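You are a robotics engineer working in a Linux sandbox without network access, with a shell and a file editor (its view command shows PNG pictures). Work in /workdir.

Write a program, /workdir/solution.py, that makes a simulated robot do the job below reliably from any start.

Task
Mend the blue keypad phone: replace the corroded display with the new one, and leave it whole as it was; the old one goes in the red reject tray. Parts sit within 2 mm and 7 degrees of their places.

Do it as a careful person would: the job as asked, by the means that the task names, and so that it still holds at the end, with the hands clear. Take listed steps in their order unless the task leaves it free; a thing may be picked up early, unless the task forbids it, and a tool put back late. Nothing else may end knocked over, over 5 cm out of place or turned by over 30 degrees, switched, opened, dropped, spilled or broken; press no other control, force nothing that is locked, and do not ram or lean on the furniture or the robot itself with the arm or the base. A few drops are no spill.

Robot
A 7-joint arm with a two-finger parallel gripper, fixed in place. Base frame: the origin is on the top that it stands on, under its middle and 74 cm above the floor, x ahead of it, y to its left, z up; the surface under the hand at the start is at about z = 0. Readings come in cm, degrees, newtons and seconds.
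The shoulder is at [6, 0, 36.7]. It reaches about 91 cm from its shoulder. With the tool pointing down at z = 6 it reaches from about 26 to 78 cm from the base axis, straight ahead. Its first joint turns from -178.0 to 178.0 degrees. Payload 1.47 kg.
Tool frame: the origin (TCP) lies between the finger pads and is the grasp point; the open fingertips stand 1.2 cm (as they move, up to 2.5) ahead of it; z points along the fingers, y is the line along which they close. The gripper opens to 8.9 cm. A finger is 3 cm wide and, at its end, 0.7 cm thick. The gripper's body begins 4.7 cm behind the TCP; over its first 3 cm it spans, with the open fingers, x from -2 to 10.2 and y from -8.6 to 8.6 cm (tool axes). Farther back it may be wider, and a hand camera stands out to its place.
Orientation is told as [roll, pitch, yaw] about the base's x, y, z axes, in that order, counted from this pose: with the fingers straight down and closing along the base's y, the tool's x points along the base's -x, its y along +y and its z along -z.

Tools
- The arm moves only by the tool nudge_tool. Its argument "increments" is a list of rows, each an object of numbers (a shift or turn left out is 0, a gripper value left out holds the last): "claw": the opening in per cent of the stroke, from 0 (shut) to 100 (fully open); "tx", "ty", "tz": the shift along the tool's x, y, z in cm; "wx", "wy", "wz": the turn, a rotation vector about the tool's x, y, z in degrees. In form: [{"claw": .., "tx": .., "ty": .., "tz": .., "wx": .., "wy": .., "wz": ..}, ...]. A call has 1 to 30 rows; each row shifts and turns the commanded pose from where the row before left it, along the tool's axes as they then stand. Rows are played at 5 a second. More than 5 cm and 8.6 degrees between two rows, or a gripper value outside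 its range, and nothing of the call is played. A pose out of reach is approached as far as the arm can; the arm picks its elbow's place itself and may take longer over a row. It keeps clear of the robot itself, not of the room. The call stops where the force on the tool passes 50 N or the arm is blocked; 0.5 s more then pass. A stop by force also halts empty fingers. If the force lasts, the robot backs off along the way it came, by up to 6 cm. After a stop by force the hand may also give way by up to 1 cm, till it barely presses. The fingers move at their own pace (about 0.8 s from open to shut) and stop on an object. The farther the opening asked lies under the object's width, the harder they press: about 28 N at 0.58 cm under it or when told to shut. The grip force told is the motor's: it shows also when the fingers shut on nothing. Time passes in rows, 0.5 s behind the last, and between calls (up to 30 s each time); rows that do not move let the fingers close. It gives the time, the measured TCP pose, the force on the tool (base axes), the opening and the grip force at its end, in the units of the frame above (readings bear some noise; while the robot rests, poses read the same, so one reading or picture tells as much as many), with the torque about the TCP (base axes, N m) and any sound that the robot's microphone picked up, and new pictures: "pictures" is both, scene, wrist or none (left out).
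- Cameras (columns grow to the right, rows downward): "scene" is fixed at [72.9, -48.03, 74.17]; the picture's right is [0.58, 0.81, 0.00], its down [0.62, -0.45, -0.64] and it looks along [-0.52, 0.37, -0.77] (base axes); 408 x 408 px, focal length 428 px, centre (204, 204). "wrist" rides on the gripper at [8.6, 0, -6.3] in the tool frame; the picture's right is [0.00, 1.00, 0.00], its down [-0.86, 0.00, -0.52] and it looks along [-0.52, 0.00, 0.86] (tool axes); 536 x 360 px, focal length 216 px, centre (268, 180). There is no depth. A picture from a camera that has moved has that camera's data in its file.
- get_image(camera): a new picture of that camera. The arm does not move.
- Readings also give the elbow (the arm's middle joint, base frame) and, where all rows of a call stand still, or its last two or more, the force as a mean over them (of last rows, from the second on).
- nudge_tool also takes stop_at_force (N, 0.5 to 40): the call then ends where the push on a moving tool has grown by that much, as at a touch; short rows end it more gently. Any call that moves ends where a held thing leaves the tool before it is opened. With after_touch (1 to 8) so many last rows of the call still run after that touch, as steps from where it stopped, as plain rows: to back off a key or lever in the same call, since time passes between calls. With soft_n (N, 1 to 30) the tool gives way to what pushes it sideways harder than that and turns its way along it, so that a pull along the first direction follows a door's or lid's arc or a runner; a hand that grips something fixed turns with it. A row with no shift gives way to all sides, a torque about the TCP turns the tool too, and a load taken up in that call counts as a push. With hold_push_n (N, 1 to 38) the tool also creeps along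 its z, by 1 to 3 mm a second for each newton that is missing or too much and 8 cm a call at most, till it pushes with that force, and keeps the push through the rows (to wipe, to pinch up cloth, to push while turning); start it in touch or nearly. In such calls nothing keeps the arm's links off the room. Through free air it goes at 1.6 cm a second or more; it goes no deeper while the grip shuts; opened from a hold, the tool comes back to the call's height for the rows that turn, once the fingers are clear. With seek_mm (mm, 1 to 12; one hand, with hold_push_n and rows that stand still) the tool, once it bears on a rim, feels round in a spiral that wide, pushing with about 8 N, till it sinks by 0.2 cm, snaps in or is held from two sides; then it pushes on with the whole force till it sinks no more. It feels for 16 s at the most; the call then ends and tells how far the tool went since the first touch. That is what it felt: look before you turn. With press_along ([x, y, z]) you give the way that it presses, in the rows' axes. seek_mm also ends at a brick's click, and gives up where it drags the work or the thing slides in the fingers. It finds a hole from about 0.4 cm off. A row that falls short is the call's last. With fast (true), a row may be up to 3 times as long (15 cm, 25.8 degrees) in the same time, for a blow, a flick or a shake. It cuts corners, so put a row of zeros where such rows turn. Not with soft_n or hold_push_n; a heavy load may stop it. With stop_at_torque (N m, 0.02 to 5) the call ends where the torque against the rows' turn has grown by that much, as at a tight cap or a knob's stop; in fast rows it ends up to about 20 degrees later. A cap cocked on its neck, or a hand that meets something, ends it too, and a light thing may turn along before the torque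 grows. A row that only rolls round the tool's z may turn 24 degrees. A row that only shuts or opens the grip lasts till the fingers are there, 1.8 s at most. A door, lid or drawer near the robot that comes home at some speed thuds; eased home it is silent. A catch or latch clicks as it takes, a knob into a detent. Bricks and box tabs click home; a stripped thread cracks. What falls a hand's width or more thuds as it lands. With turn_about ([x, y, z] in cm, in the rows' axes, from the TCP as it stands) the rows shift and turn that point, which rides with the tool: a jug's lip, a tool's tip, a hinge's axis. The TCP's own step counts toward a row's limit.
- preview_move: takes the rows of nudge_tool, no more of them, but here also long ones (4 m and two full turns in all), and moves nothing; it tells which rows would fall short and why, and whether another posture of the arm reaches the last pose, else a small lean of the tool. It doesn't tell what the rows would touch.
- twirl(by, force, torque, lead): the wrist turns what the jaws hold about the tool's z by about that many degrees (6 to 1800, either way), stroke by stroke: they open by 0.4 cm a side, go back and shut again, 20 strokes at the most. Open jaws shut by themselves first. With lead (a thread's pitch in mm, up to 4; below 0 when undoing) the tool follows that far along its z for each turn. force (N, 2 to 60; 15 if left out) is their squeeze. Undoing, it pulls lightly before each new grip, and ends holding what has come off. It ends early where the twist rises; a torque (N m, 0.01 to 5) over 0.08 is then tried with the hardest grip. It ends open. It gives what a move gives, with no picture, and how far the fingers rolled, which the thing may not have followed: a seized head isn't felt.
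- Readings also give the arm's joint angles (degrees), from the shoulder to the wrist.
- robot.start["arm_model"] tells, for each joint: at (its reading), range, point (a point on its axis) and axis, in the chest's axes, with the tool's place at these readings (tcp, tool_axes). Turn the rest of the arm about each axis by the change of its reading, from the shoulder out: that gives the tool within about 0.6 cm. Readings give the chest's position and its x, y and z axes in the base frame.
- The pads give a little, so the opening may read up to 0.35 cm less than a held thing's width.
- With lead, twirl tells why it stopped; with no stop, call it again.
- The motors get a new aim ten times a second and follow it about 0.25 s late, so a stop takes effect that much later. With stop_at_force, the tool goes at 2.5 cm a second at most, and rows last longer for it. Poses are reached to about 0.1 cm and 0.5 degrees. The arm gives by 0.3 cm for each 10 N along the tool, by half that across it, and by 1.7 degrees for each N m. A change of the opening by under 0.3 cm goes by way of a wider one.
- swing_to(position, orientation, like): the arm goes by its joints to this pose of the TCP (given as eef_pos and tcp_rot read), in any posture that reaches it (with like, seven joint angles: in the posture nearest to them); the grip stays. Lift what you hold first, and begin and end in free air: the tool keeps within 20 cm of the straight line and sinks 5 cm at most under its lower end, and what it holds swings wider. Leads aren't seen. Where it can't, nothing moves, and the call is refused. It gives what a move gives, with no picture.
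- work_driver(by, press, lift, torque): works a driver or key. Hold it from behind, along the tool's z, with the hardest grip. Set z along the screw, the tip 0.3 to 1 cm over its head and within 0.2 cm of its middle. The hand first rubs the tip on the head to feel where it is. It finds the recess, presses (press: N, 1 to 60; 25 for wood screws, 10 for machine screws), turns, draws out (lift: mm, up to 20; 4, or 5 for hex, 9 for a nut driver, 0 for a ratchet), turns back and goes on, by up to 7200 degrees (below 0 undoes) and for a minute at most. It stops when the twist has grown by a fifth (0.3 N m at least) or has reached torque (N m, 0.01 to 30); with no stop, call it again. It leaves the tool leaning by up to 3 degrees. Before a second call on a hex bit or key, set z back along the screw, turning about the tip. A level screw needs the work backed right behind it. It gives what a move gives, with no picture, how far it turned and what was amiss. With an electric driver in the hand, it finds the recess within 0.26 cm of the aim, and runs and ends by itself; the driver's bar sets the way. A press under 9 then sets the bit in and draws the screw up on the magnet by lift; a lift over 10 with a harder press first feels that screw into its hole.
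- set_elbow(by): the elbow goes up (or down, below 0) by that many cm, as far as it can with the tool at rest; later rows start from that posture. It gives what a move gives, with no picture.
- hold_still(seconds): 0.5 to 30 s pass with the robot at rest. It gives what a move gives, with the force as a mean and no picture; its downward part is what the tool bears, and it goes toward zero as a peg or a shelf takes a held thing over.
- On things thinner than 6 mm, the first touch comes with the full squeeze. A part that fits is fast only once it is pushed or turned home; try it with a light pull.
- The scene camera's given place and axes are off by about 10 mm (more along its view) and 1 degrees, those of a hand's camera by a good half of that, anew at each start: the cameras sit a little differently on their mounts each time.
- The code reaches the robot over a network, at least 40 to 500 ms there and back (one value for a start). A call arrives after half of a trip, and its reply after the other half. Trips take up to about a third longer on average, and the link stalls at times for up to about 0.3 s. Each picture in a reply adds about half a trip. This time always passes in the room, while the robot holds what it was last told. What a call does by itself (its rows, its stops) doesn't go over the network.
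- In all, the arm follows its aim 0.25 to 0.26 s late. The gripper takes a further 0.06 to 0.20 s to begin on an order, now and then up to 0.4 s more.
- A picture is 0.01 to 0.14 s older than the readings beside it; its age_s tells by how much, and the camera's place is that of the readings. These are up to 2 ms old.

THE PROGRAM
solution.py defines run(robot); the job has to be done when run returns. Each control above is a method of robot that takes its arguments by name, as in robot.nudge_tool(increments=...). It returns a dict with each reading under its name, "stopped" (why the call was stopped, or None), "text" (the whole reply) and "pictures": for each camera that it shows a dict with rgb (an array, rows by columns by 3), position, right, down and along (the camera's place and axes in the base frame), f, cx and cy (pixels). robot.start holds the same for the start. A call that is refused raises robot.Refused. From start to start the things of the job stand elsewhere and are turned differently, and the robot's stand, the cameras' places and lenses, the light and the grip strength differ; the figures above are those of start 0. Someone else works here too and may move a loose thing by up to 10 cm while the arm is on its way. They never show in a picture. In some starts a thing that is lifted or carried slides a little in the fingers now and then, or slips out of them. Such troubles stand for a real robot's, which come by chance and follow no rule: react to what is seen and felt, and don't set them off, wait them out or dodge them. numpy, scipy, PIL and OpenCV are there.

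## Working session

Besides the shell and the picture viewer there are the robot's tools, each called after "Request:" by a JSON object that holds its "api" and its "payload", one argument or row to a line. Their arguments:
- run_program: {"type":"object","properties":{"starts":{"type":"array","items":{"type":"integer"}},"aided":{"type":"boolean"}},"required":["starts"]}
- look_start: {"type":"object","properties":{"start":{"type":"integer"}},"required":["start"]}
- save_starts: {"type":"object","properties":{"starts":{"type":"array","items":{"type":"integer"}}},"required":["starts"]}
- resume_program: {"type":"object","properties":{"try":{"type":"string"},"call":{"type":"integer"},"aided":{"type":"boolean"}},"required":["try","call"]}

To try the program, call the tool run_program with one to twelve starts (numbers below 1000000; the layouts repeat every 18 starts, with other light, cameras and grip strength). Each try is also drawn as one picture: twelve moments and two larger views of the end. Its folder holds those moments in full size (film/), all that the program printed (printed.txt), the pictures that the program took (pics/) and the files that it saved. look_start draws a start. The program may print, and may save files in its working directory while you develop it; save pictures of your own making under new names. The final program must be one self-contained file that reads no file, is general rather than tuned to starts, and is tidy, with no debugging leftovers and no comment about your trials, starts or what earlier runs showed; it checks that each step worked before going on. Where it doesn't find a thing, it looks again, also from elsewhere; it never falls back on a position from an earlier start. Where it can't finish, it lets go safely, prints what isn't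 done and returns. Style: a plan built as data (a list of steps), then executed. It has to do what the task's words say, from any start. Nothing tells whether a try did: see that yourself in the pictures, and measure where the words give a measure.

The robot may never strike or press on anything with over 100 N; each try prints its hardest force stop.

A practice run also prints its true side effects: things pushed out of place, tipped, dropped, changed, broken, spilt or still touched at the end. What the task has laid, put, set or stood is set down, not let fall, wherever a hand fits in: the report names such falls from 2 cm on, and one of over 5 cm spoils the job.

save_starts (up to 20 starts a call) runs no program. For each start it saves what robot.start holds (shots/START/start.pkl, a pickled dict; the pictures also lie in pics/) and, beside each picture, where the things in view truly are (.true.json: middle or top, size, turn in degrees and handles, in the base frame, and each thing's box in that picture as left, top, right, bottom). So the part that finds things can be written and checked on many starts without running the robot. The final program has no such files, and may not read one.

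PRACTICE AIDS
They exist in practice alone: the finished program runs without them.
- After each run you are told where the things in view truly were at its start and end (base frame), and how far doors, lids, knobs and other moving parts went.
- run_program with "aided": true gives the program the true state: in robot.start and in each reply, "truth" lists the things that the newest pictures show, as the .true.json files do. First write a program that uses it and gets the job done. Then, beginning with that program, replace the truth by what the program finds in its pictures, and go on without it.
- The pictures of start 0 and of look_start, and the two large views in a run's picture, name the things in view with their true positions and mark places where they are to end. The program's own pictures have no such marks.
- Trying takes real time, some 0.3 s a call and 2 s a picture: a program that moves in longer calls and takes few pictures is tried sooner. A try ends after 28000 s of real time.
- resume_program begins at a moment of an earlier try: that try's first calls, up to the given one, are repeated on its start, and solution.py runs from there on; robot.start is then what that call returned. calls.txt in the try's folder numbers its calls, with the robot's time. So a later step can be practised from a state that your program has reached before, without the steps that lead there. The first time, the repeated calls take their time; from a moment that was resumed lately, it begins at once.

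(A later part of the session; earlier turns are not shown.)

```bash
cd /workdir; cat runs/012_start0/log.txt
```

```text
===== (-1.0, -0.6) 2.6 0 0 0 [49.2, -2.5, 0.2] 0.0
   touch [48.12, -3.07, 2.62] [0.1, 0.3, 1.1] 3.22 0.0 stopped in row 10: the force on the tool changed b
   shut [48.04, -3.07, 2.68] [-0.3, 0.0, 0.8] 2.58 26.1 
   lift [48.15, -3.15, 3.86] [0.3, -0.2, -0.3] 2.58 26.1 
[49.3, -2.5, 1.4] 0.0 0
===== (-1.0, -0.6) 2.6 0 0 4 [49.2, -2.5, 0.2] 0.0
   touch [48.15, -3.13, 2.62] [-1.2, 0.1, 0.3] 3.18 0.1 stopped in row 9: the force on the tool changed by
   shut [48.12, -3.11, 2.66] [-1.3, -0.9, 4.8] 2.59 26.6 
   lift [48.13, -3.16, 3.7] [0.3, 0.1, -0.7] 2.59 26.8 
[49.3, -2.5, 1.2] 0.0 0
===== (-0.5, 0) 4.5 25 0 0 [49.2, -2.2, 0.2] 0.0
   touch [48.29, -2.17, 2.7] [0.1, 0.2, -0.5] 5.08 0.0 stopped in row 10: the force on the tool changed b
   shut [48.32, -2.22, 2.81] [-0.6, 0.8, 3.0] 4.38 16.6 
   lift [48.2, -2.18, 3.9] [0.8, 0.9, 0.2] 4.38 16.7 
[49.1, -2.2, 1.3] 0.0 0
===== (-0.5, 0) 4.5 25 0 4 [49.2, -2.2, 0.2] 0.0
   touch [48.24, -2.19, 2.71] [0.4, 0.0, 0.1] 5.08 0.1 stopped in row 11: the force on the tool changed b
   shut [48.27, -2.11, 2.79] [-0.2, 0.9, 4.3] 4.43 16.6 
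   lift [48.18, -2.28, 3.76] [0.3, 0.3, -0.4] 4.43 15.9 
[49.1, -2.3, 1.2] 0.0 0
===== (-0.5, 0) 4.5 -15 0 4 [49.1, -2.3, 0.2] 0.0
   touch [49.32, -2.32, 2.61] [0.4, 0.6, 0.4] 5.11 0.4 stopped in row 11: the force on the tool changed b
   shut [49.36, -2.33, 2.68] [0.2, 0.8, 6.0] 4.46 16.8 
   lift [49.27, -2.26, 3.7] [0.1, -0.5, -1.3] 4.46 16.7 
[49.1, -2.3, 1.2] 0.0 0
===== (-0.5, 0) 4.5 0 5 4 [49.1, -2.3, 0.2] 0.0
   touch [48.43, -2.07, 2.94] [-0.8, 0.5, -0.7] 5.13 0.1 stopped in row 5: the force on the tool changed by
   shut [48.48, -2.12, 2.61] [-0.1, 0.8, 2.8] 3.94 0.1 
   lift [48.39, -2.11, 3.66] [-0.2, 0.4, -0.2] 3.95 0.0 
[49.1, -2.6, 0.2] 0.0 0
```

```bash
cd /workdir; ls; ls dev runs; cat dev/lib.py; cat dev/e9.py; cat dev/geo.py dev/mont.py
```

```text
a.png
b.png
dev
m_2.png
m_scene.png
m_wrist.png
pics
runs
shots
solution.py
start0
dev:
calib0.py
e0.npy
e1.py
e10.py
e2.py
e3.py
e4.py
e5.py
e6.py
e7.py
e8.py
e9.py
geo.py
kin.py
lib.py
mont.py
orth.py

runs:
002_start0
003_start0
004_start0
005_start0
006_start0
007_start0
008_start0
009_start0
010_start0
010_start11
010_start16
010_start18
011_start17
011_start6
012_start0
import numpy as np, cv2, pickle, json
from scipy.spatial.transform import Rotation as Rot
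R0=np.diag([-1.,1,-1])
def rmat(rpy): return Rot.from_euler('xyz',rpy,degrees=True).as_matrix()@R0
def rpy(R): return Rot.from_matrix(R@R0).as_euler('xyz',degrees=True)
def Rz(a): return Rot.from_euler('z',a,degrees=True).as_matrix()
def Ry(a): return Rot.from_euler('y',a,degrees=True).as_matrix()
def Rx(a): return Rot.from_euler('x',a,degrees=True).as_matrix()
class Arm:
    def __init__(s,robot):
        s.r=robot; s.last=robot.start; s.n=0
        s.p=np.array(s.last['eef_pos'],float); s.R=rmat(s.last['tcp_rot'])
    def sync(s):
        s.p=np.array(s.last['eef_pos'],float); s.R=rmat(s.last['tcp_rot'])
    def rows(s,p,R,step=4.0,astep=8.0):
        p=np.array(p,float)
        rv=Rot.from_matrix(s.R.T@R).as_rotvec(degrees=True)
        n=int(max(1,np.ceil(np.linalg.norm(p-s.p)/step),np.ceil(np.linalg.norm(rv)/astep)))
        out=[];Rc=s.R.copy();d=(p-s.p)/n;dR=Rot.from_rotvec(rv/n,degrees=True).as_matrix()
        for i in range(n):
            t=Rc.T@d
            out.append(dict(tx=t[0],ty=t[1],tz=t[2],wx=rv[0]/n,wy=rv[1]/n,wz=rv[2]/n)); Rc=Rc@dR
        return [{k:float(v) for k,v in r.items()} for r in out]
    def go(s,p,R=None,step=4.0,astep=8.0,claw=None,show=True,**kw):
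        R=s.R if R is None else R
        rows=s.rows(p,R,step,astep)
        if claw is not None: rows[0]['claw']=float(claw)
        while rows:
            s.last=s.r.nudge_tool(increments=rows[:30],**kw); rows=rows[30:]
            if s.last['stopped']: break
        s.p=np.array(p,float); s.R=R
        if show: s.show(p)
        if s.last['stopped']: s.sync()
        return s.last
    def show(s,tag=''):
        l=s.last
        print(np.round(tag,2) if not isinstance(tag,str) else tag,'->',l['eef_pos'],l['tcp_rot'],'F',l['contact_force'],'T',l['wrist_torque'],'w',l['width'],l['finger_force'],(l['stopped'] or '')[:60],[x for x in l['text'].split('\n') if not x.startswith(('joints allow','stopped in')) and x.split(':')[0] not in ('t','eef_pos','tcp_rot','contact_force','wrist_torque','width','finger_force','joint angles','elbow','chest position','chest axes')])
    def claw(s,c,n=1):
        s.last=s.r.nudge_tool(increments=[{'claw':float(c)}]*n); s.show('claw %.1f'%c); return s.last
    def pic(s,name,cam='wrist'):
        o=s.r.get_image(camera=cam)
        pickle.dump(dict(pic=o['pictures'][cam],truth=o.get('truth'),last={k:v for k,v in s.last.items() if k!='pictures'}),open(name+'.pkl','wb'))
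        if o.get('truth') is not None: s.truth=o['truth']
        return o
    def cam_pose(s,target,along,down,dist):
        along=np.array(along,float);along/=np.linalg.norm(along)
        down=np.array(down,float);down-=along*(down@along);down/=np.linalg.norm(down)
        right=np.cross(down,along)
        C=np.array([[0,1,0],[-.8556,0,-.5176],[-.5176,0,.8556]]).T
        R=np.array([right,down,along]).T@C.T
        R=Rot.from_matrix(R).as_matrix()
        return np.array(target)-along*dist-R@np.array([8.6,0,-6.3]),R
def tip(w): return float(np.interp(w,[0,2.67,4.01,4.87,5.81,7.1,8.87],[2.43,2.5,2.42,2.33,2.15,1.85,1.22]))
def pct(w): return max(0,min(100,w/8.9*100))
def tr(o,names=None):
    for t in o.get('truth') or []:
        if t['name'] in('leaflet','tray','red reject tray','small parts board'): continue
        print('   TRUTH',t['name'],t.get('centre'),t['size'],t['yaw'],t.get('tilt'),t.get('foot_top_z'))
def fine(a,p,R=None,n=3):
    p=np.array(p,float)
    a.go(p,R,show=False)
    for i in range(n):
        e=p-np.array(a.last['eef_pos'])
        if np.abs(e).max()<0.025: break
        a.go(a.p+e,show=False)
    a.show('fine %d'%i)
def item(o,n): return [t for t in o['truth'] if t['name']==n][0]
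def down_log(a,z1,f=4,dz=0.05):
    while a.p[2]>z1:
        a.go(a.p-[0,0,dz],show=False)
        o=a.r.hold_still(seconds=0.5); h=[x for x in (a.last['text']+'\n'+o['text']).split('\n') if 'heard' in x]
        print('   cmd %.2f'%a.p[2],o['eef_pos'],o['contact_force'],o['wrist_torque'],h)
        if o['contact_force'][2]>f: break
def T(a,n):
    o=a.r.get_image(camera='scene'); 
    for t in o['truth']:
        if t['name'] in n: print('   TRUTH',t['name'],t.get('centre'),t['yaw'],t.get('tilt'),t.get('foot_top_z'))
def run(robot):
    a=Arm(robot); W={}
    def upd(o):
        for t in o.get('truth') or []: W[t['name']]=t
    upd(robot.start)
    t=W['blue battery cover']; o=np.array(t['centre'][:2]+[0.]); yaw=t['yaw']; Rp=Rz(yaw); R=Rp@R0
    def P(x,y,z): return o+Rp@[x,y,z]
    n=[0]
    def chk(tag,name):
        n[0]+=1; r=a.pic('%02d_%s'%(n[0],tag)); upd(r); t=W.get(name)
        Rm=rmat(a.last['tcp_rot'])
        print('CHK',tag,name,'inhand',np.round(Rm.T@(np.array(t['centre'])-a.last['eef_pos']),2),'yaw',round(t['yaw']-a.last['tcp_rot'][2],1),'tilt',t['tilt'],'w',a.last['width'],a.last['finger_force'])
    def go(p,R=None,**k):
        a.go(p,R,show=False,**k)
        x=[x for x in a.last['text'].split('\n') if x.startswith(('heard','the '))]
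        if x or (a.last['stopped'] and 'changed by' not in a.last['stopped']): print('  EVENT',a.last['t'],a.last['stopped'],x,a.last['eef_pos'],a.last['width'])
    def fine(p,R=None):
        go(p,R)
        for i in range(3):
            e=p-np.array(a.last['eef_pos'])
            if np.abs(e).max()<0.04: break
            go(a.p+e)
        a.p=a.p
    def claw(w,n=3):
        a.last=robot.nudge_tool(increments=[{'claw':pct(w)}]*n)
        if a.last['stopped']: print('  EVENT',a.last['stopped']); a.sync()
    def move(name,src,Rs,w,dst,zc,force):
        go([src[0],src[1],zc+tip(w)],Rs,claw=pct(w+1)); fine(src+[0,0,tip(w)]); claw(w-0.6)
        got=np.array(a.last['eef_pos'])
        go(a.p+[0,0,0.8],step=0.1)
        go([src[0],src[1],zc+tip(w)]); chk('up',name)
        go([dst[0],dst[1],zc+tip(w)],R); chk('over',name)
        fine(dst+[0,0,tip(w)+0.6]); chk('near',name)
        go(a.p-[0,0,1.5],step=0.1,stop_at_force=3); z1=a.last['eef_pos'][2]-tip(w)
        if force>3:
            go(a.p-[0,0,1.5],step=0.1,stop_at_force=force)
        print('  set',name,'z touch %.2f end %.2f want %.2f'%(z1,a.last['eef_pos'][2]-tip(w),dst[2]))
        put=np.array(a.last['eef_pos'])
        claw(w+1,2); go([dst[0],dst[1],zc+tip(w)]); chk('left',name)
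        return got-[0,0,tip(w)],put-[0,0,tip(w)]
    go(P(0,0,20),R)
    c=move('blue battery cover',P(0,0,3.4),R,5.6,P(0,-12,0.1),5,3)
    h=move('grey inner housing',P(0,0,2.3),R,5.4,P(14,-12,0.4),5,3)
    b=move('red circuit board',P(0,0,2.15),R,4.5,P(16,-12,1.7),4,3)
    t=W['red reject tray']
    d=move('corroded display',P(-3,0,2.15),R,3.8,np.array(t['centre'][:2]+[.55]),4,3)
    go(P(12,0,10)); upd(a.pic('nd')); t=W['new display']
    go(np.array(t['centre'][:2]+[8]),Rz(t['yaw'])@R0); upd(a.pic('nd2')); t=W['new display']
    move('new display',np.array(t['centre'][:2]+[1.45]),Rz(t['yaw'])@R0,3.8,d[0],4,3)
    move('red circuit board',b[1],R,4.5,b[0],4,3)
    move('grey inner housing',h[1],R,5.4,h[0],5,25)
    move('blue battery cover',c[1],R,5.6,c[0],5,25)
    go(P(0,0,15))
import numpy as np, pickle, cv2
def load(i): return pickle.load(open(f'/workdir/shots/{i}/start.pkl','rb'))
def proj(p,X):
    d=np.asarray(X,float)-p['position']; z=d@p['along']
    return np.stack([p['cx']+p['f']*(d@p['right'])/z,p['cy']+p['f']*(d@p['down'])/z],-1)
def back(p,u,v,z):
    r=p['along']+(u-p['cx'])/p['f']*p['right']+(v-p['cy'])/p['f']*p['down']
    return p['position']+r*(z-p['position'][2])/r[2]
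def ortho(p,z,x0,x1,y0,y1,res):
    X,Y=np.meshgrid(np.arange(x0,x1,res),np.arange(y1,y0,-res))
    P=np.stack([X,Y,np.full_like(X,z)],-1); uv=proj(p,P).astype(np.float32)-0.5
    ok=((P-p['position'])@p['along'])>1
    im=cv2.remap(np.ascontiguousarray(p['rgb'][...,::-1]),uv[...,0],uv[...,1],cv2.INTER_CUBIC); im[~ok]=0
    return im
import sys,pickle,numpy as np,cv2
# usage: mont.py out cols scale crop(x0,y0,x1,y1|-) files...
out,cols,sc,crop=sys.argv[1],int(sys.argv[2]),float(sys.argv[3]),sys.argv[4]
ims=[]
for f in sys.argv[5:]:
    im=pickle.load(open(f,'rb'))['pic']['rgb'][...,::-1] if f.endswith('pkl') else cv2.imread(f)
    if crop!='-':
        x0,y0,x1,y1=map(int,crop.split(','));im=im[y0:y1,x0:x1]
    im=cv2.resize(np.ascontiguousarray(im),None,fx=sc,fy=sc,interpolation=cv2.INTER_CUBIC)
    cv2.putText(im,'/'.join(f.split('/')[-1:]),(3,14),0,0.5,(0,255,0),1);ims.append(im)
h=max(i.shape[0] for i in ims);w=max(i.shape[1] for i in ims)
M=np.zeros((h*((len(ims)+cols-1)//cols),w*cols,3),np.uint8)
for k,i in enumerate(ims): M[h*(k//cols):h*(k//cols)+i.shape[0],w*(k%cols):w*(k%cols)+i.shape[1]]=i
cv2.imwrite(out,M)
```

View /workdir/start0/pics/000_scene.png

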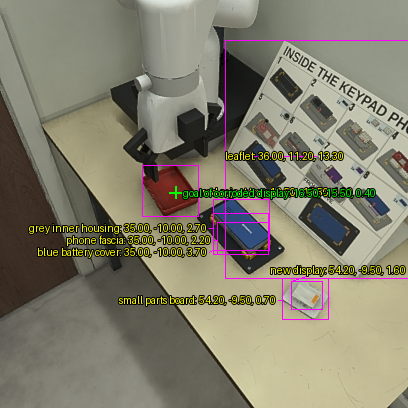

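View /workdir/start0/pics/000_wrist.png

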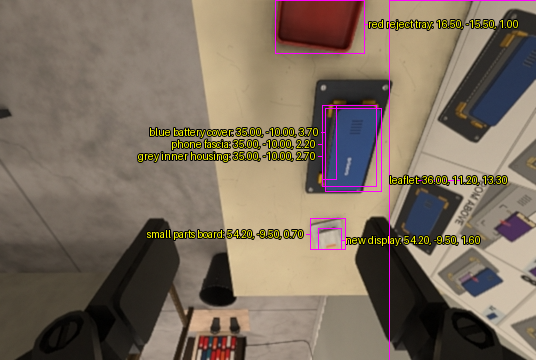

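```bash
cd /workdir; cat dev/calib0.py dev/kin.py dev/orth.py; for d in runs/*; do echo $d: $(ls $d | grep pkl | tr '\n' ' '); done; cat shots/0/pics/000_wrist.true.json | head -c 2500
```

```text
import sys,glob; sys.path.insert(0,'/workdir/dev')
from geo import *
from scipy.optimize import least_squares
from scipy.spatial.transform import Rotation as Rot
np.set_printoptions(precision=3,suppress=True,linewidth=200)
def corr(p,e):
    A=np.array([p['right'],p['down'],p['along']]).T
    A=Rot.from_matrix(A).as_matrix()
    B=A@Rot.from_rotvec(np.radians(e[3:6])).as_matrix()
    q=dict(p);q['position']=p['position']+A@e[:3];q['right'],q['down'],q['along']=B.T
    if len(e)>6: q['f']=p['f']*(1+e[6])
    return q
def screw(p,X):
    c=np.array(X[:2],float)
    for it in range(3):
        uv=proj(p,[c[0],c[1],X[2]])
        if not(12<uv[0]<524 and 12<uv[1]<348): return None
        r=1.2 if it==0 else 0.6
        im=ortho(p,X[2],c[0]-r,c[0]+r-1e-6,c[1]-r+1e-6,c[1]+r,0.02).astype(float)[...,0]
        m=(im>(np.median(im)+np.percentile(im,98))/2).astype(np.uint8)
        m=cv2.morphologyEx(m,cv2.MORPH_CLOSE,np.ones((9,9)))
        n,lab,st,ce=cv2.connectedComponentsWithStats(m)
        ks=[k for k in range(1,n) if 500<st[k,4]<1600 and st[k,0]>0 and st[k,1]>0 and st[k,0]+st[k,2]<m.shape[1] and st[k,1]+st[k,3]<m.shape[0]]
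        if not ks: return None
        k=ks[0]; c=np.array([c[0]-r+ce[k,0]*.02,c[1]+r-ce[k,1]*.02])
    return proj(p,[c[0],c[1],X[2]]),st[k,4]*.0004
if __name__=='__main__':
    obs=[]
    for f in sorted(glob.glob('runs/00[2-8]*/*.pkl')):
        p=pickle.load(open(f,'rb'))['pic']
        if p['position'][2]>22: continue
        for sx in(-1,1):
            for sy in(-1,1):
                s=screw(p,[35+sx*8.6,-10+sy*4.3,0.6])
                if s is not None: obs.append((p,sx,sy,s[0],f,s[1]))
    print(len(obs),np.median([o[5] for o in obs]))
    def res(x): return np.concatenate([proj(corr(p,x[:7]),[35+sx*x[7],-10+sy*x[8],x[9]])-uv for p,sx,sy,uv,f,_ in obs])
    r=least_squares(res,[0,0,0,0,0,0,0,7.8,3.8,.7],loss='soft_l1',f_scale=0.3)
    print(r.x,np.median(np.abs(r.fun)),np.percentile(np.abs(r.fun),[80,90,99]))
    np.save('dev/e0.npy',r.x[:7])
import numpy as np
from scipy.spatial.transform import Rotation as Rot
class Kin:
    def __init__(s,start):
        m=start['arm_model']; s.at=np.array(m['at']); s.lim=np.array(m['range'])
        s.pt=np.array(m['point'])+[0,0,36.7]; s.ax=np.array(m['axis']); s.ax/=np.linalg.norm(s.ax,axis=1)[:,None]
        s.tcp=np.array(m['tcp'])+[0,0,36.7]; s.Rt=np.array(m['tool_axes']).T
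    def fk(s,q):
        R=np.eye(3);t=np.zeros(3);P=[];A=[]
        for i in range(7):
            P.append(R@s.pt[i]+t);A.append(R@s.ax[i])
            r=Rot.from_rotvec(s.ax[i]*np.radians(q[i]-s.at[i])).as_matrix()
            t=t+R@(s.pt[i]-r@s.pt[i]);R=R@r
        return R@s.tcp+t,R@s.Rt,np.array(P),np.array(A)
import sys; sys.path.insert(0,'/workdir/dev')
from calib0 import *
e=np.load('/workdir/dev/e0.npy')
def O(f,z,x0,x1,y0,y1,res=0.02,c=(35,-10),gam=0.6):
    p=corr(pickle.load(open('/workdir/runs/'+f+'.pkl','rb'))['pic'],e)
    im=ortho(p,z,c[0]+x0,c[0]+x1-1e-6,c[1]+y0+1e-6,c[1]+y1,res)
    im=(255*(im/255.)**gam).astype(np.uint8)
    ov=im.copy()
    for g in range(int(np.ceil(x0)),int(x1)+1):
        k=int(round((g-x0)/res)); cv2.line(ov,(k,0),(k,5000),(0,255,0),1)
    for g in range(int(np.ceil(y0)),int(y1)+1):
        k=int(round((y1-g)/res)); cv2.line(ov,(0,k),(5000,k),(0,255,0),1)
    im=cv2.addWeighted(im,.75,ov,.25,0)
    for g in range(int(np.ceil(x0)),int(x1)+1): cv2.putText(im,str(g),(int((g-x0)/res)+2,12),0,.4,(0,255,255),1)
    for g in range(int(np.ceil(y0)),int(y1)+1): cv2.putText(im,str(g),(2,int((y1-g)/res)-2),0,.4,(0,255,255),1)
    cv2.putText(im,f'{f} z={z}',(30,im.shape[0]-6),0,.5,(0,0,255),1)
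    return im
def grid(ims,cols,out='/workdir/a.png'):
    h=max(i.shape[0] for i in ims);w=max(i.shape[1] for i in ims)
    M=np.zeros((h*((len(ims)+cols-1)//cols),w*cols,3),np.uint8)
    for k,i in enumerate(ims): M[h*(k//cols):h*(k//cols)+i.shape[0],w*(k%cols):w*(k%cols)+i.shape[1]]=i
    cv2.imwrite(out,M)
runs/002_start0: leaf0.pkl leaf1.pkl leaf2.pkl leaf3.pkl leaf4.pkl leaf5.pkl leaf6.pkl leaf7.pkl ph0.pkl ph1.pkl ph2.pkl ph3.pkl
runs/003_start0: side0.pkl side1.pkl side2.pkl side3.pkl side4.pkl
runs/004_start0: g0.pkl g1.pkl g2.pkl in0.pkl in1.pkl side0.pkl
runs/005_start0: g0.pkl g2.pkl in0.pkl in1.pkl side0.pkl
runs/006_start0: g0.pkl g2.pkl in0.pkl in1.pkl side0.pkl
runs/007_start0: g0.pkl g2.pkl in0.pkl in1.pkl side0.pkl side1.pkl
runs/008_start0: g0.pkl g1.pkl g2.pkl g3.pkl g4.pkl in0.pkl in1.pkl
runs/009_start0: l0.pkl l1.pkl l2.pkl l3.pkl l4.pkl l5.pkl x.pkl
runs/010_start0: 01_up.pkl 02_over.pkl 03_near.pkl 04_left.pkl 05_up.pkl 06_over.pkl 07_near.pkl 08_left.pkl 09_up.pkl 10_over.pkl 11_near.pkl 12_left.pkl 13_up.pkl 14_over.pkl 15_near.pkl 16_left.pkl 17_up.pkl 18_over.pkl 19_near.pkl 20_left.pkl 21_up.pkl 22_over.pkl 23_near.pkl 24_left.pkl 25_up.pkl 26_over.pkl 27_near.pkl 28_left.pkl 29_up.pkl 30_over.pkl 31_near.pkl 32_left.pkl nd.pkl nd2.pkl
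runs/010_start11: 01_up.pkl 02_over.pkl 03_near.pkl 04_left.pkl 05_up.pkl 06_over.pkl 07_near.pkl 08_left.pkl 09_up.pkl 10_over.pkl 11_near.pkl 12_left.pkl 13_up.pkl 14_over.pkl 15_near.pkl 16_left.pkl 17_up.pkl 18_over.pkl 19_near.pkl 20_left.pkl 21_up.pkl 22_over.pkl 23_near.pkl 24_left.pkl 25_up.pkl 26_over.pkl 27_near.pkl 28_left.pkl 29_up.pkl 30_over.pkl 31_near.pkl 32_left.pkl nd.pkl nd2.pkl
runs/010_start16: 01_up.pkl 02_over.pkl 03_near.pkl 04_left.pkl 05_up.pkl 06_over.pkl 07_near.pkl 08_left.pkl 09_up.pkl 10_over.pkl 11_near.pkl 12_left.pkl 13_up.pkl 14_over.pkl 15_near.pkl 16_left.pkl 17_up.pkl 18_over.pkl 19_near.pkl 20_left.pkl 21_up.pkl 22_over.pkl 23_near.pkl 24_left.pkl 25_up.pkl 26_over.pkl 27_near.pkl 28_left.pkl 29_up.pkl 30_over.pkl 31_near.pkl 32_left.pkl nd.pkl nd2.pkl
runs/010_start18: 01_up.pkl 02_over.pkl 03_near.pkl 04_left.pkl 05_up.pkl 06_over.pkl 07_near.pkl 08_left.pkl 09_up.pkl 10_over.pkl 11_near.pkl 12_left.pkl 13_up.pkl 14_over.pkl 15_near.pkl 16_left.pkl 17_up.pkl 18_over.pkl 19_near.pkl 20_left.pkl 21_up.pkl 22_over.pkl 23_near.pkl 24_left.pkl 25_up.pkl 26_over.pkl 27_near.pkl 28_left.pkl 29_up.pkl 30_over.pkl 31_near.pkl 32_left.pkl nd.pkl nd2.pkl
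runs/011_start17:
runs/011_start6:
runs/012_start0: l0.pkl l1.pkl l2.pkl l3.pkl l4.pkl l5.pkl x.pkl
{"time_s": 0.0, "things": [{"name": "new display", "centre": [54.2, -9.5, 1.6], "size": [4.4, 3.8, 0.5], "yaw": 17.0, "tilt": 0, "foot_top_z": [1.3, 1.8], "box": [318, 228, 341, 249]}, {"name": "phone fascia", "centre": [35.0, -10.0, 2.2], "size": [12.2, 5.4, 1.2], "yaw": 0.0, "tilt": 0, "foot_top_z": [1.6, 2.8], "box": [322, 105, 336, 179]}, {"name": "grey inner housing", "centre": [35.0, -10.0, 2.7], "size": [12.2, 5.4, 1.7], "yaw": 0.0, "tilt": 0, "foot_top_z": [1.9, 3.6], "box": [322, 105, 376, 186]}, {"name": "blue battery cover", "centre": [35.0, -10.0, 3.7], "size": [12.2, 5.6, 0.8], "yaw": 0.0, "tilt": 0, "foot_top_z": [3.3, 4.1], "box": [325, 108, 381, 191]}, {"name": "tray", "top": [16.5, -15.5, 0.4], "size": [11.4, 8.4], "yaw": -7.0}, {"name": "red reject tray", "centre": [16.5, -15.5, 1.0], "size": [12.0, 9.0, 2.0], "yaw": -7.0, "tilt": 0, "foot_top_z": [0.0, 2.0], "box": [275, 0, 364, 53]}, {"name": "small parts board", "centre": [54.2, -9.5, 0.7], "size": [7.0, 6.0, 1.3], "yaw": 17.0, "tilt": 0, "foot_top_z": [0.0, 1.3], "box": [310, 218, 345, 249]}, {"name": "leaflet", "centre": [36.0, 11.2, 13.3], "size": [42.0, 19.3, 26.5], "yaw": 0.0, "tilt": 0, "foot_top_z": [0.0, 26.5], "box": [389, 0, 536, 360]}]}
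```

View /workdir/m_wrist.png

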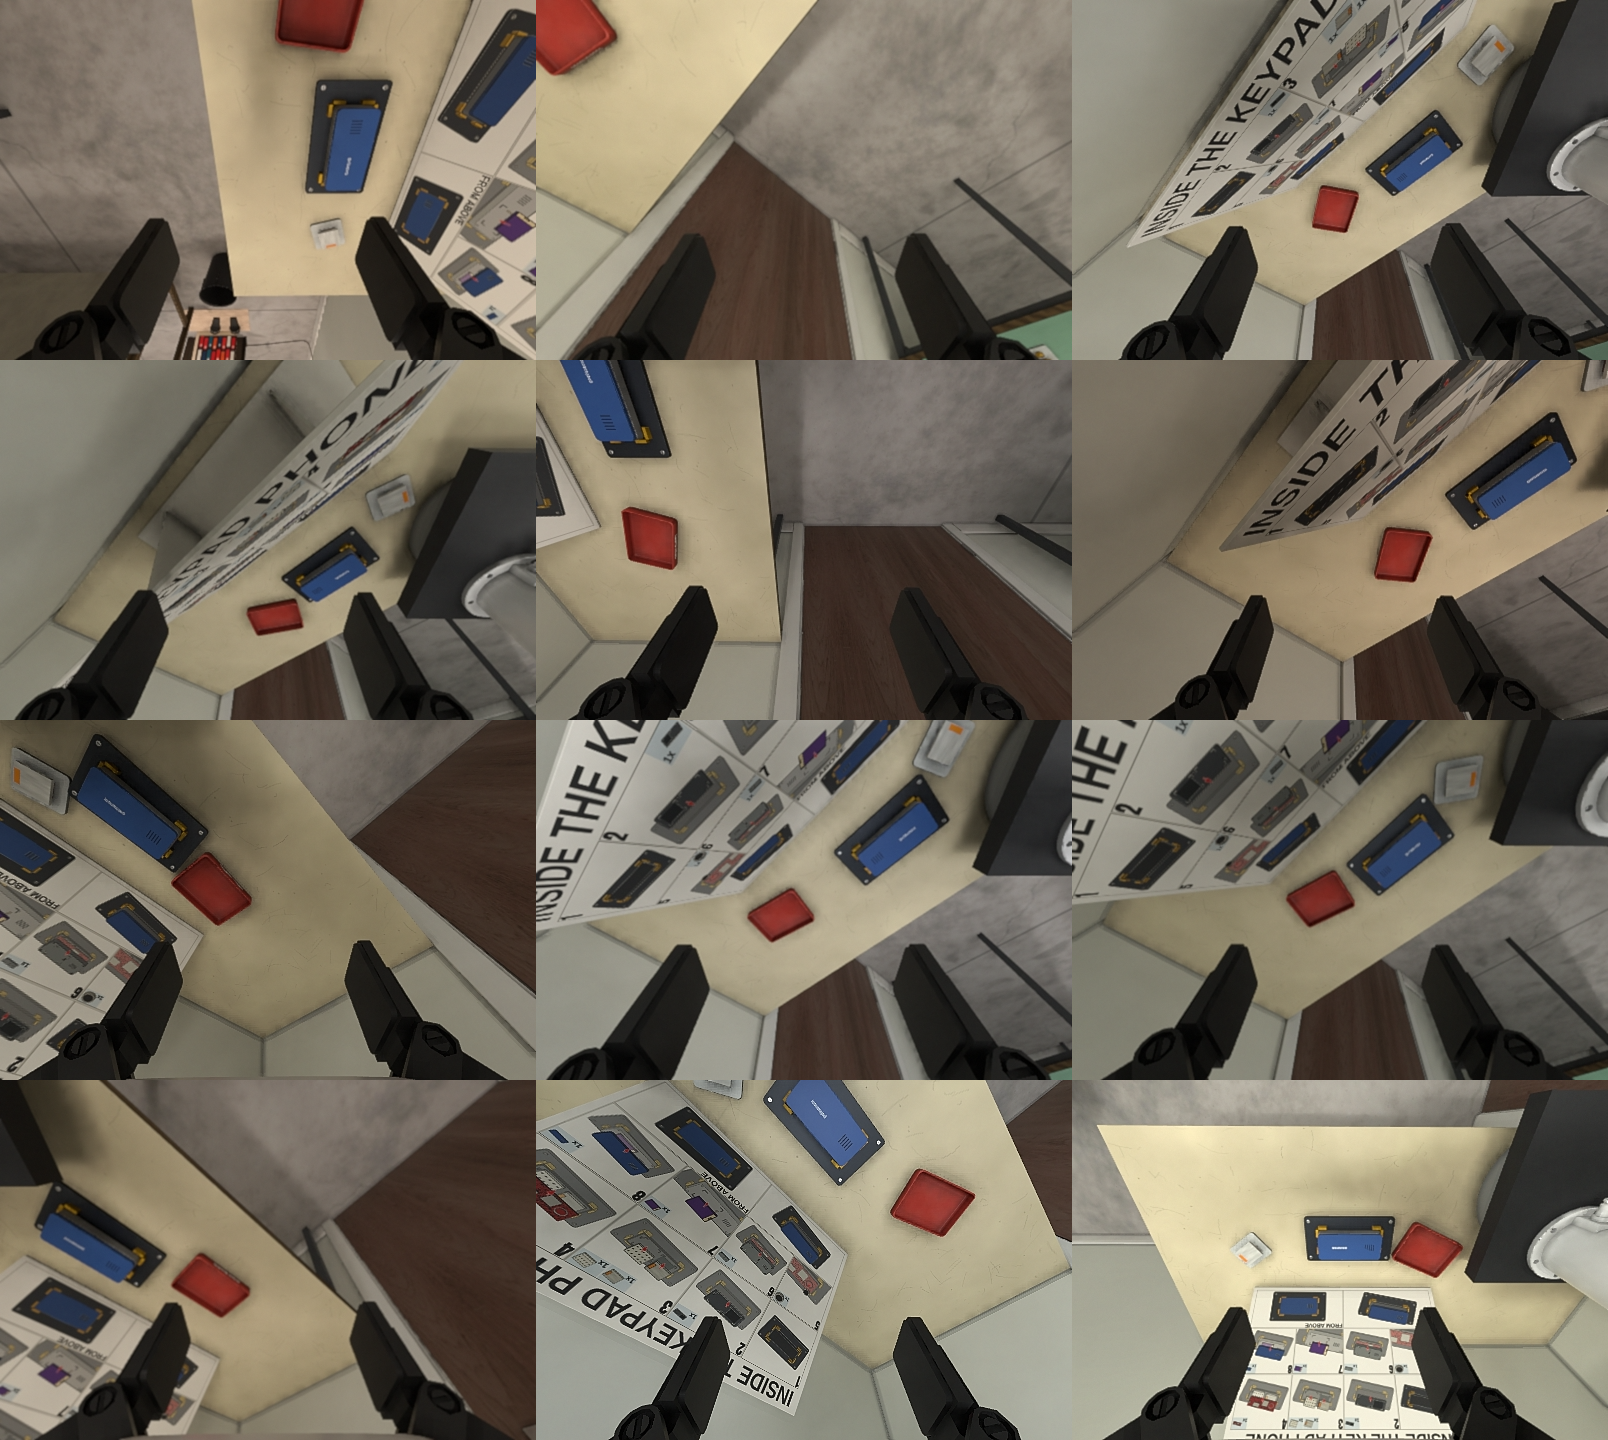

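View /workdir/m_scene.png

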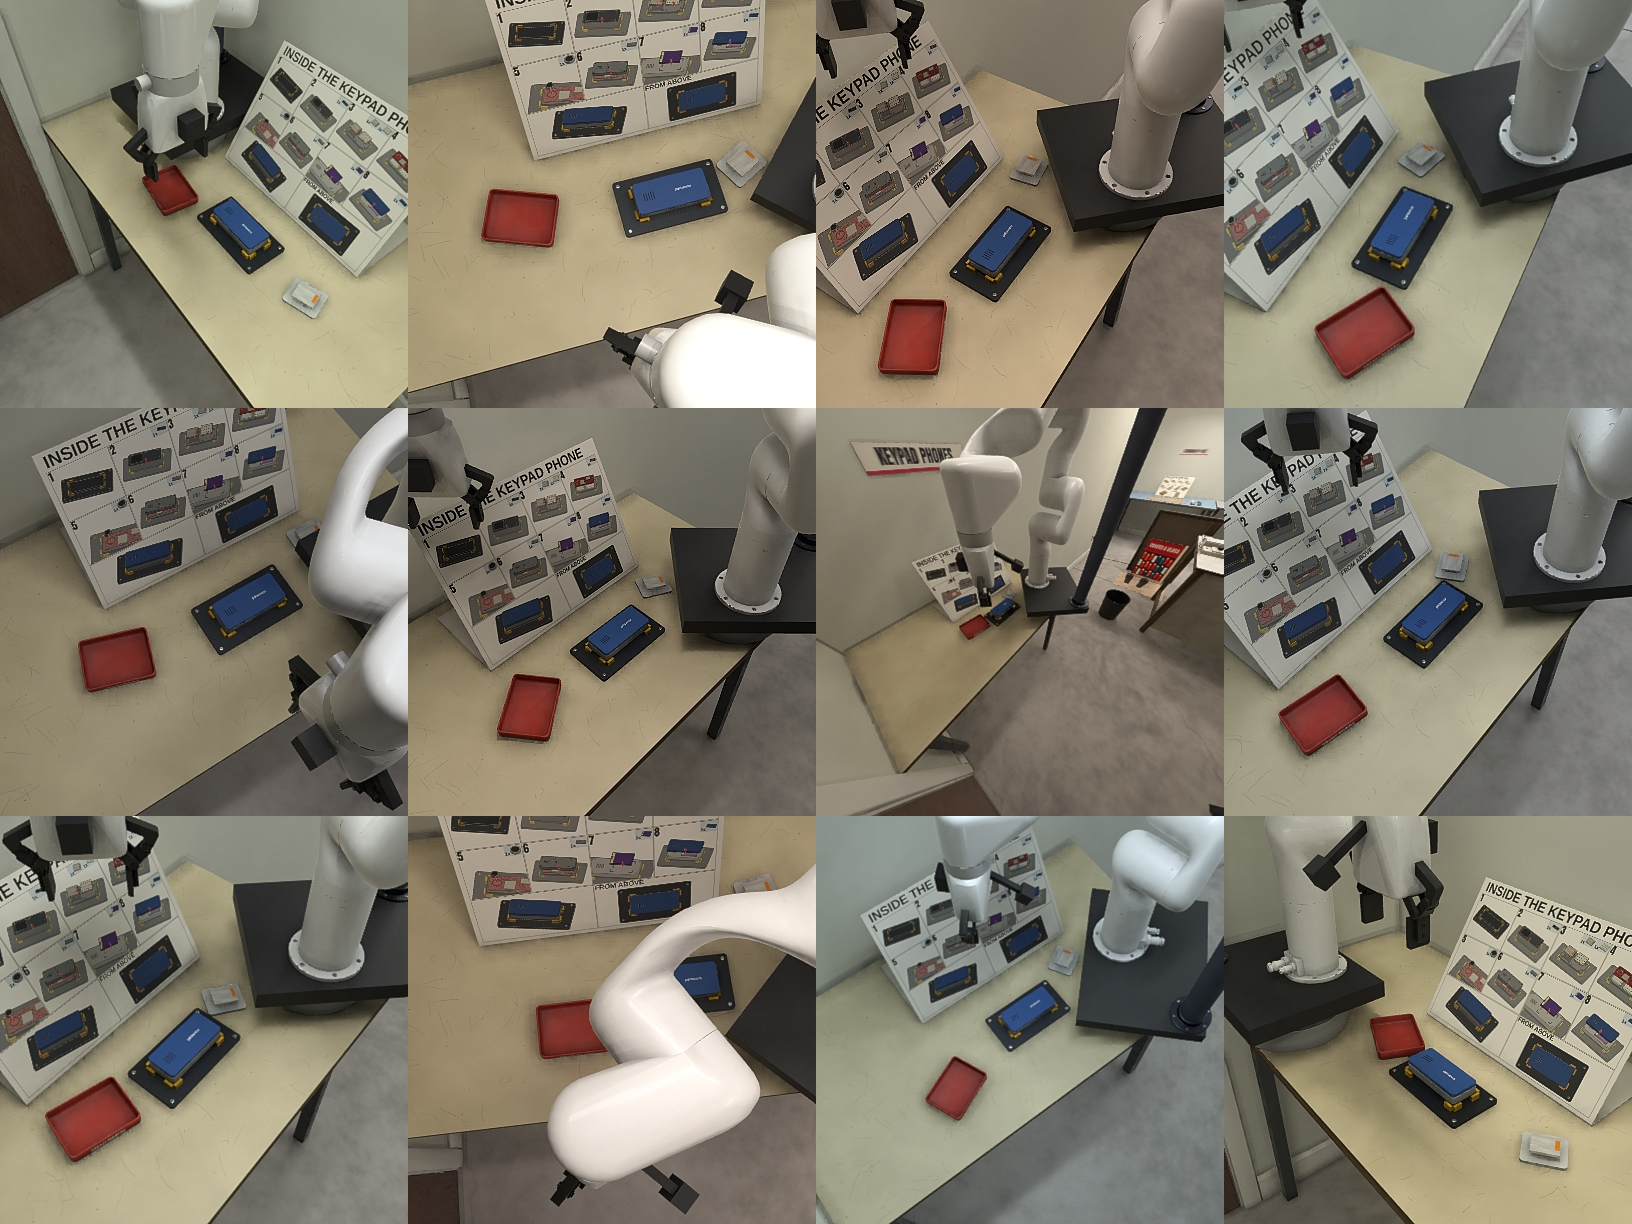

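```bash
cd /workdir; python3 dev/mont.py a.png 4 0.9 - runs/010_start16/{01,03,04,05,07,08,09,11,12,13,15,16}_*.pkl; python3 dev/mont.py b.png 4 0.9 - runs/010_start16/nd2.pkl runs/010_start16/{17,19,20,21,23,24,25,27,28,31,32}_*.pkl
```

```text
(no output)
```

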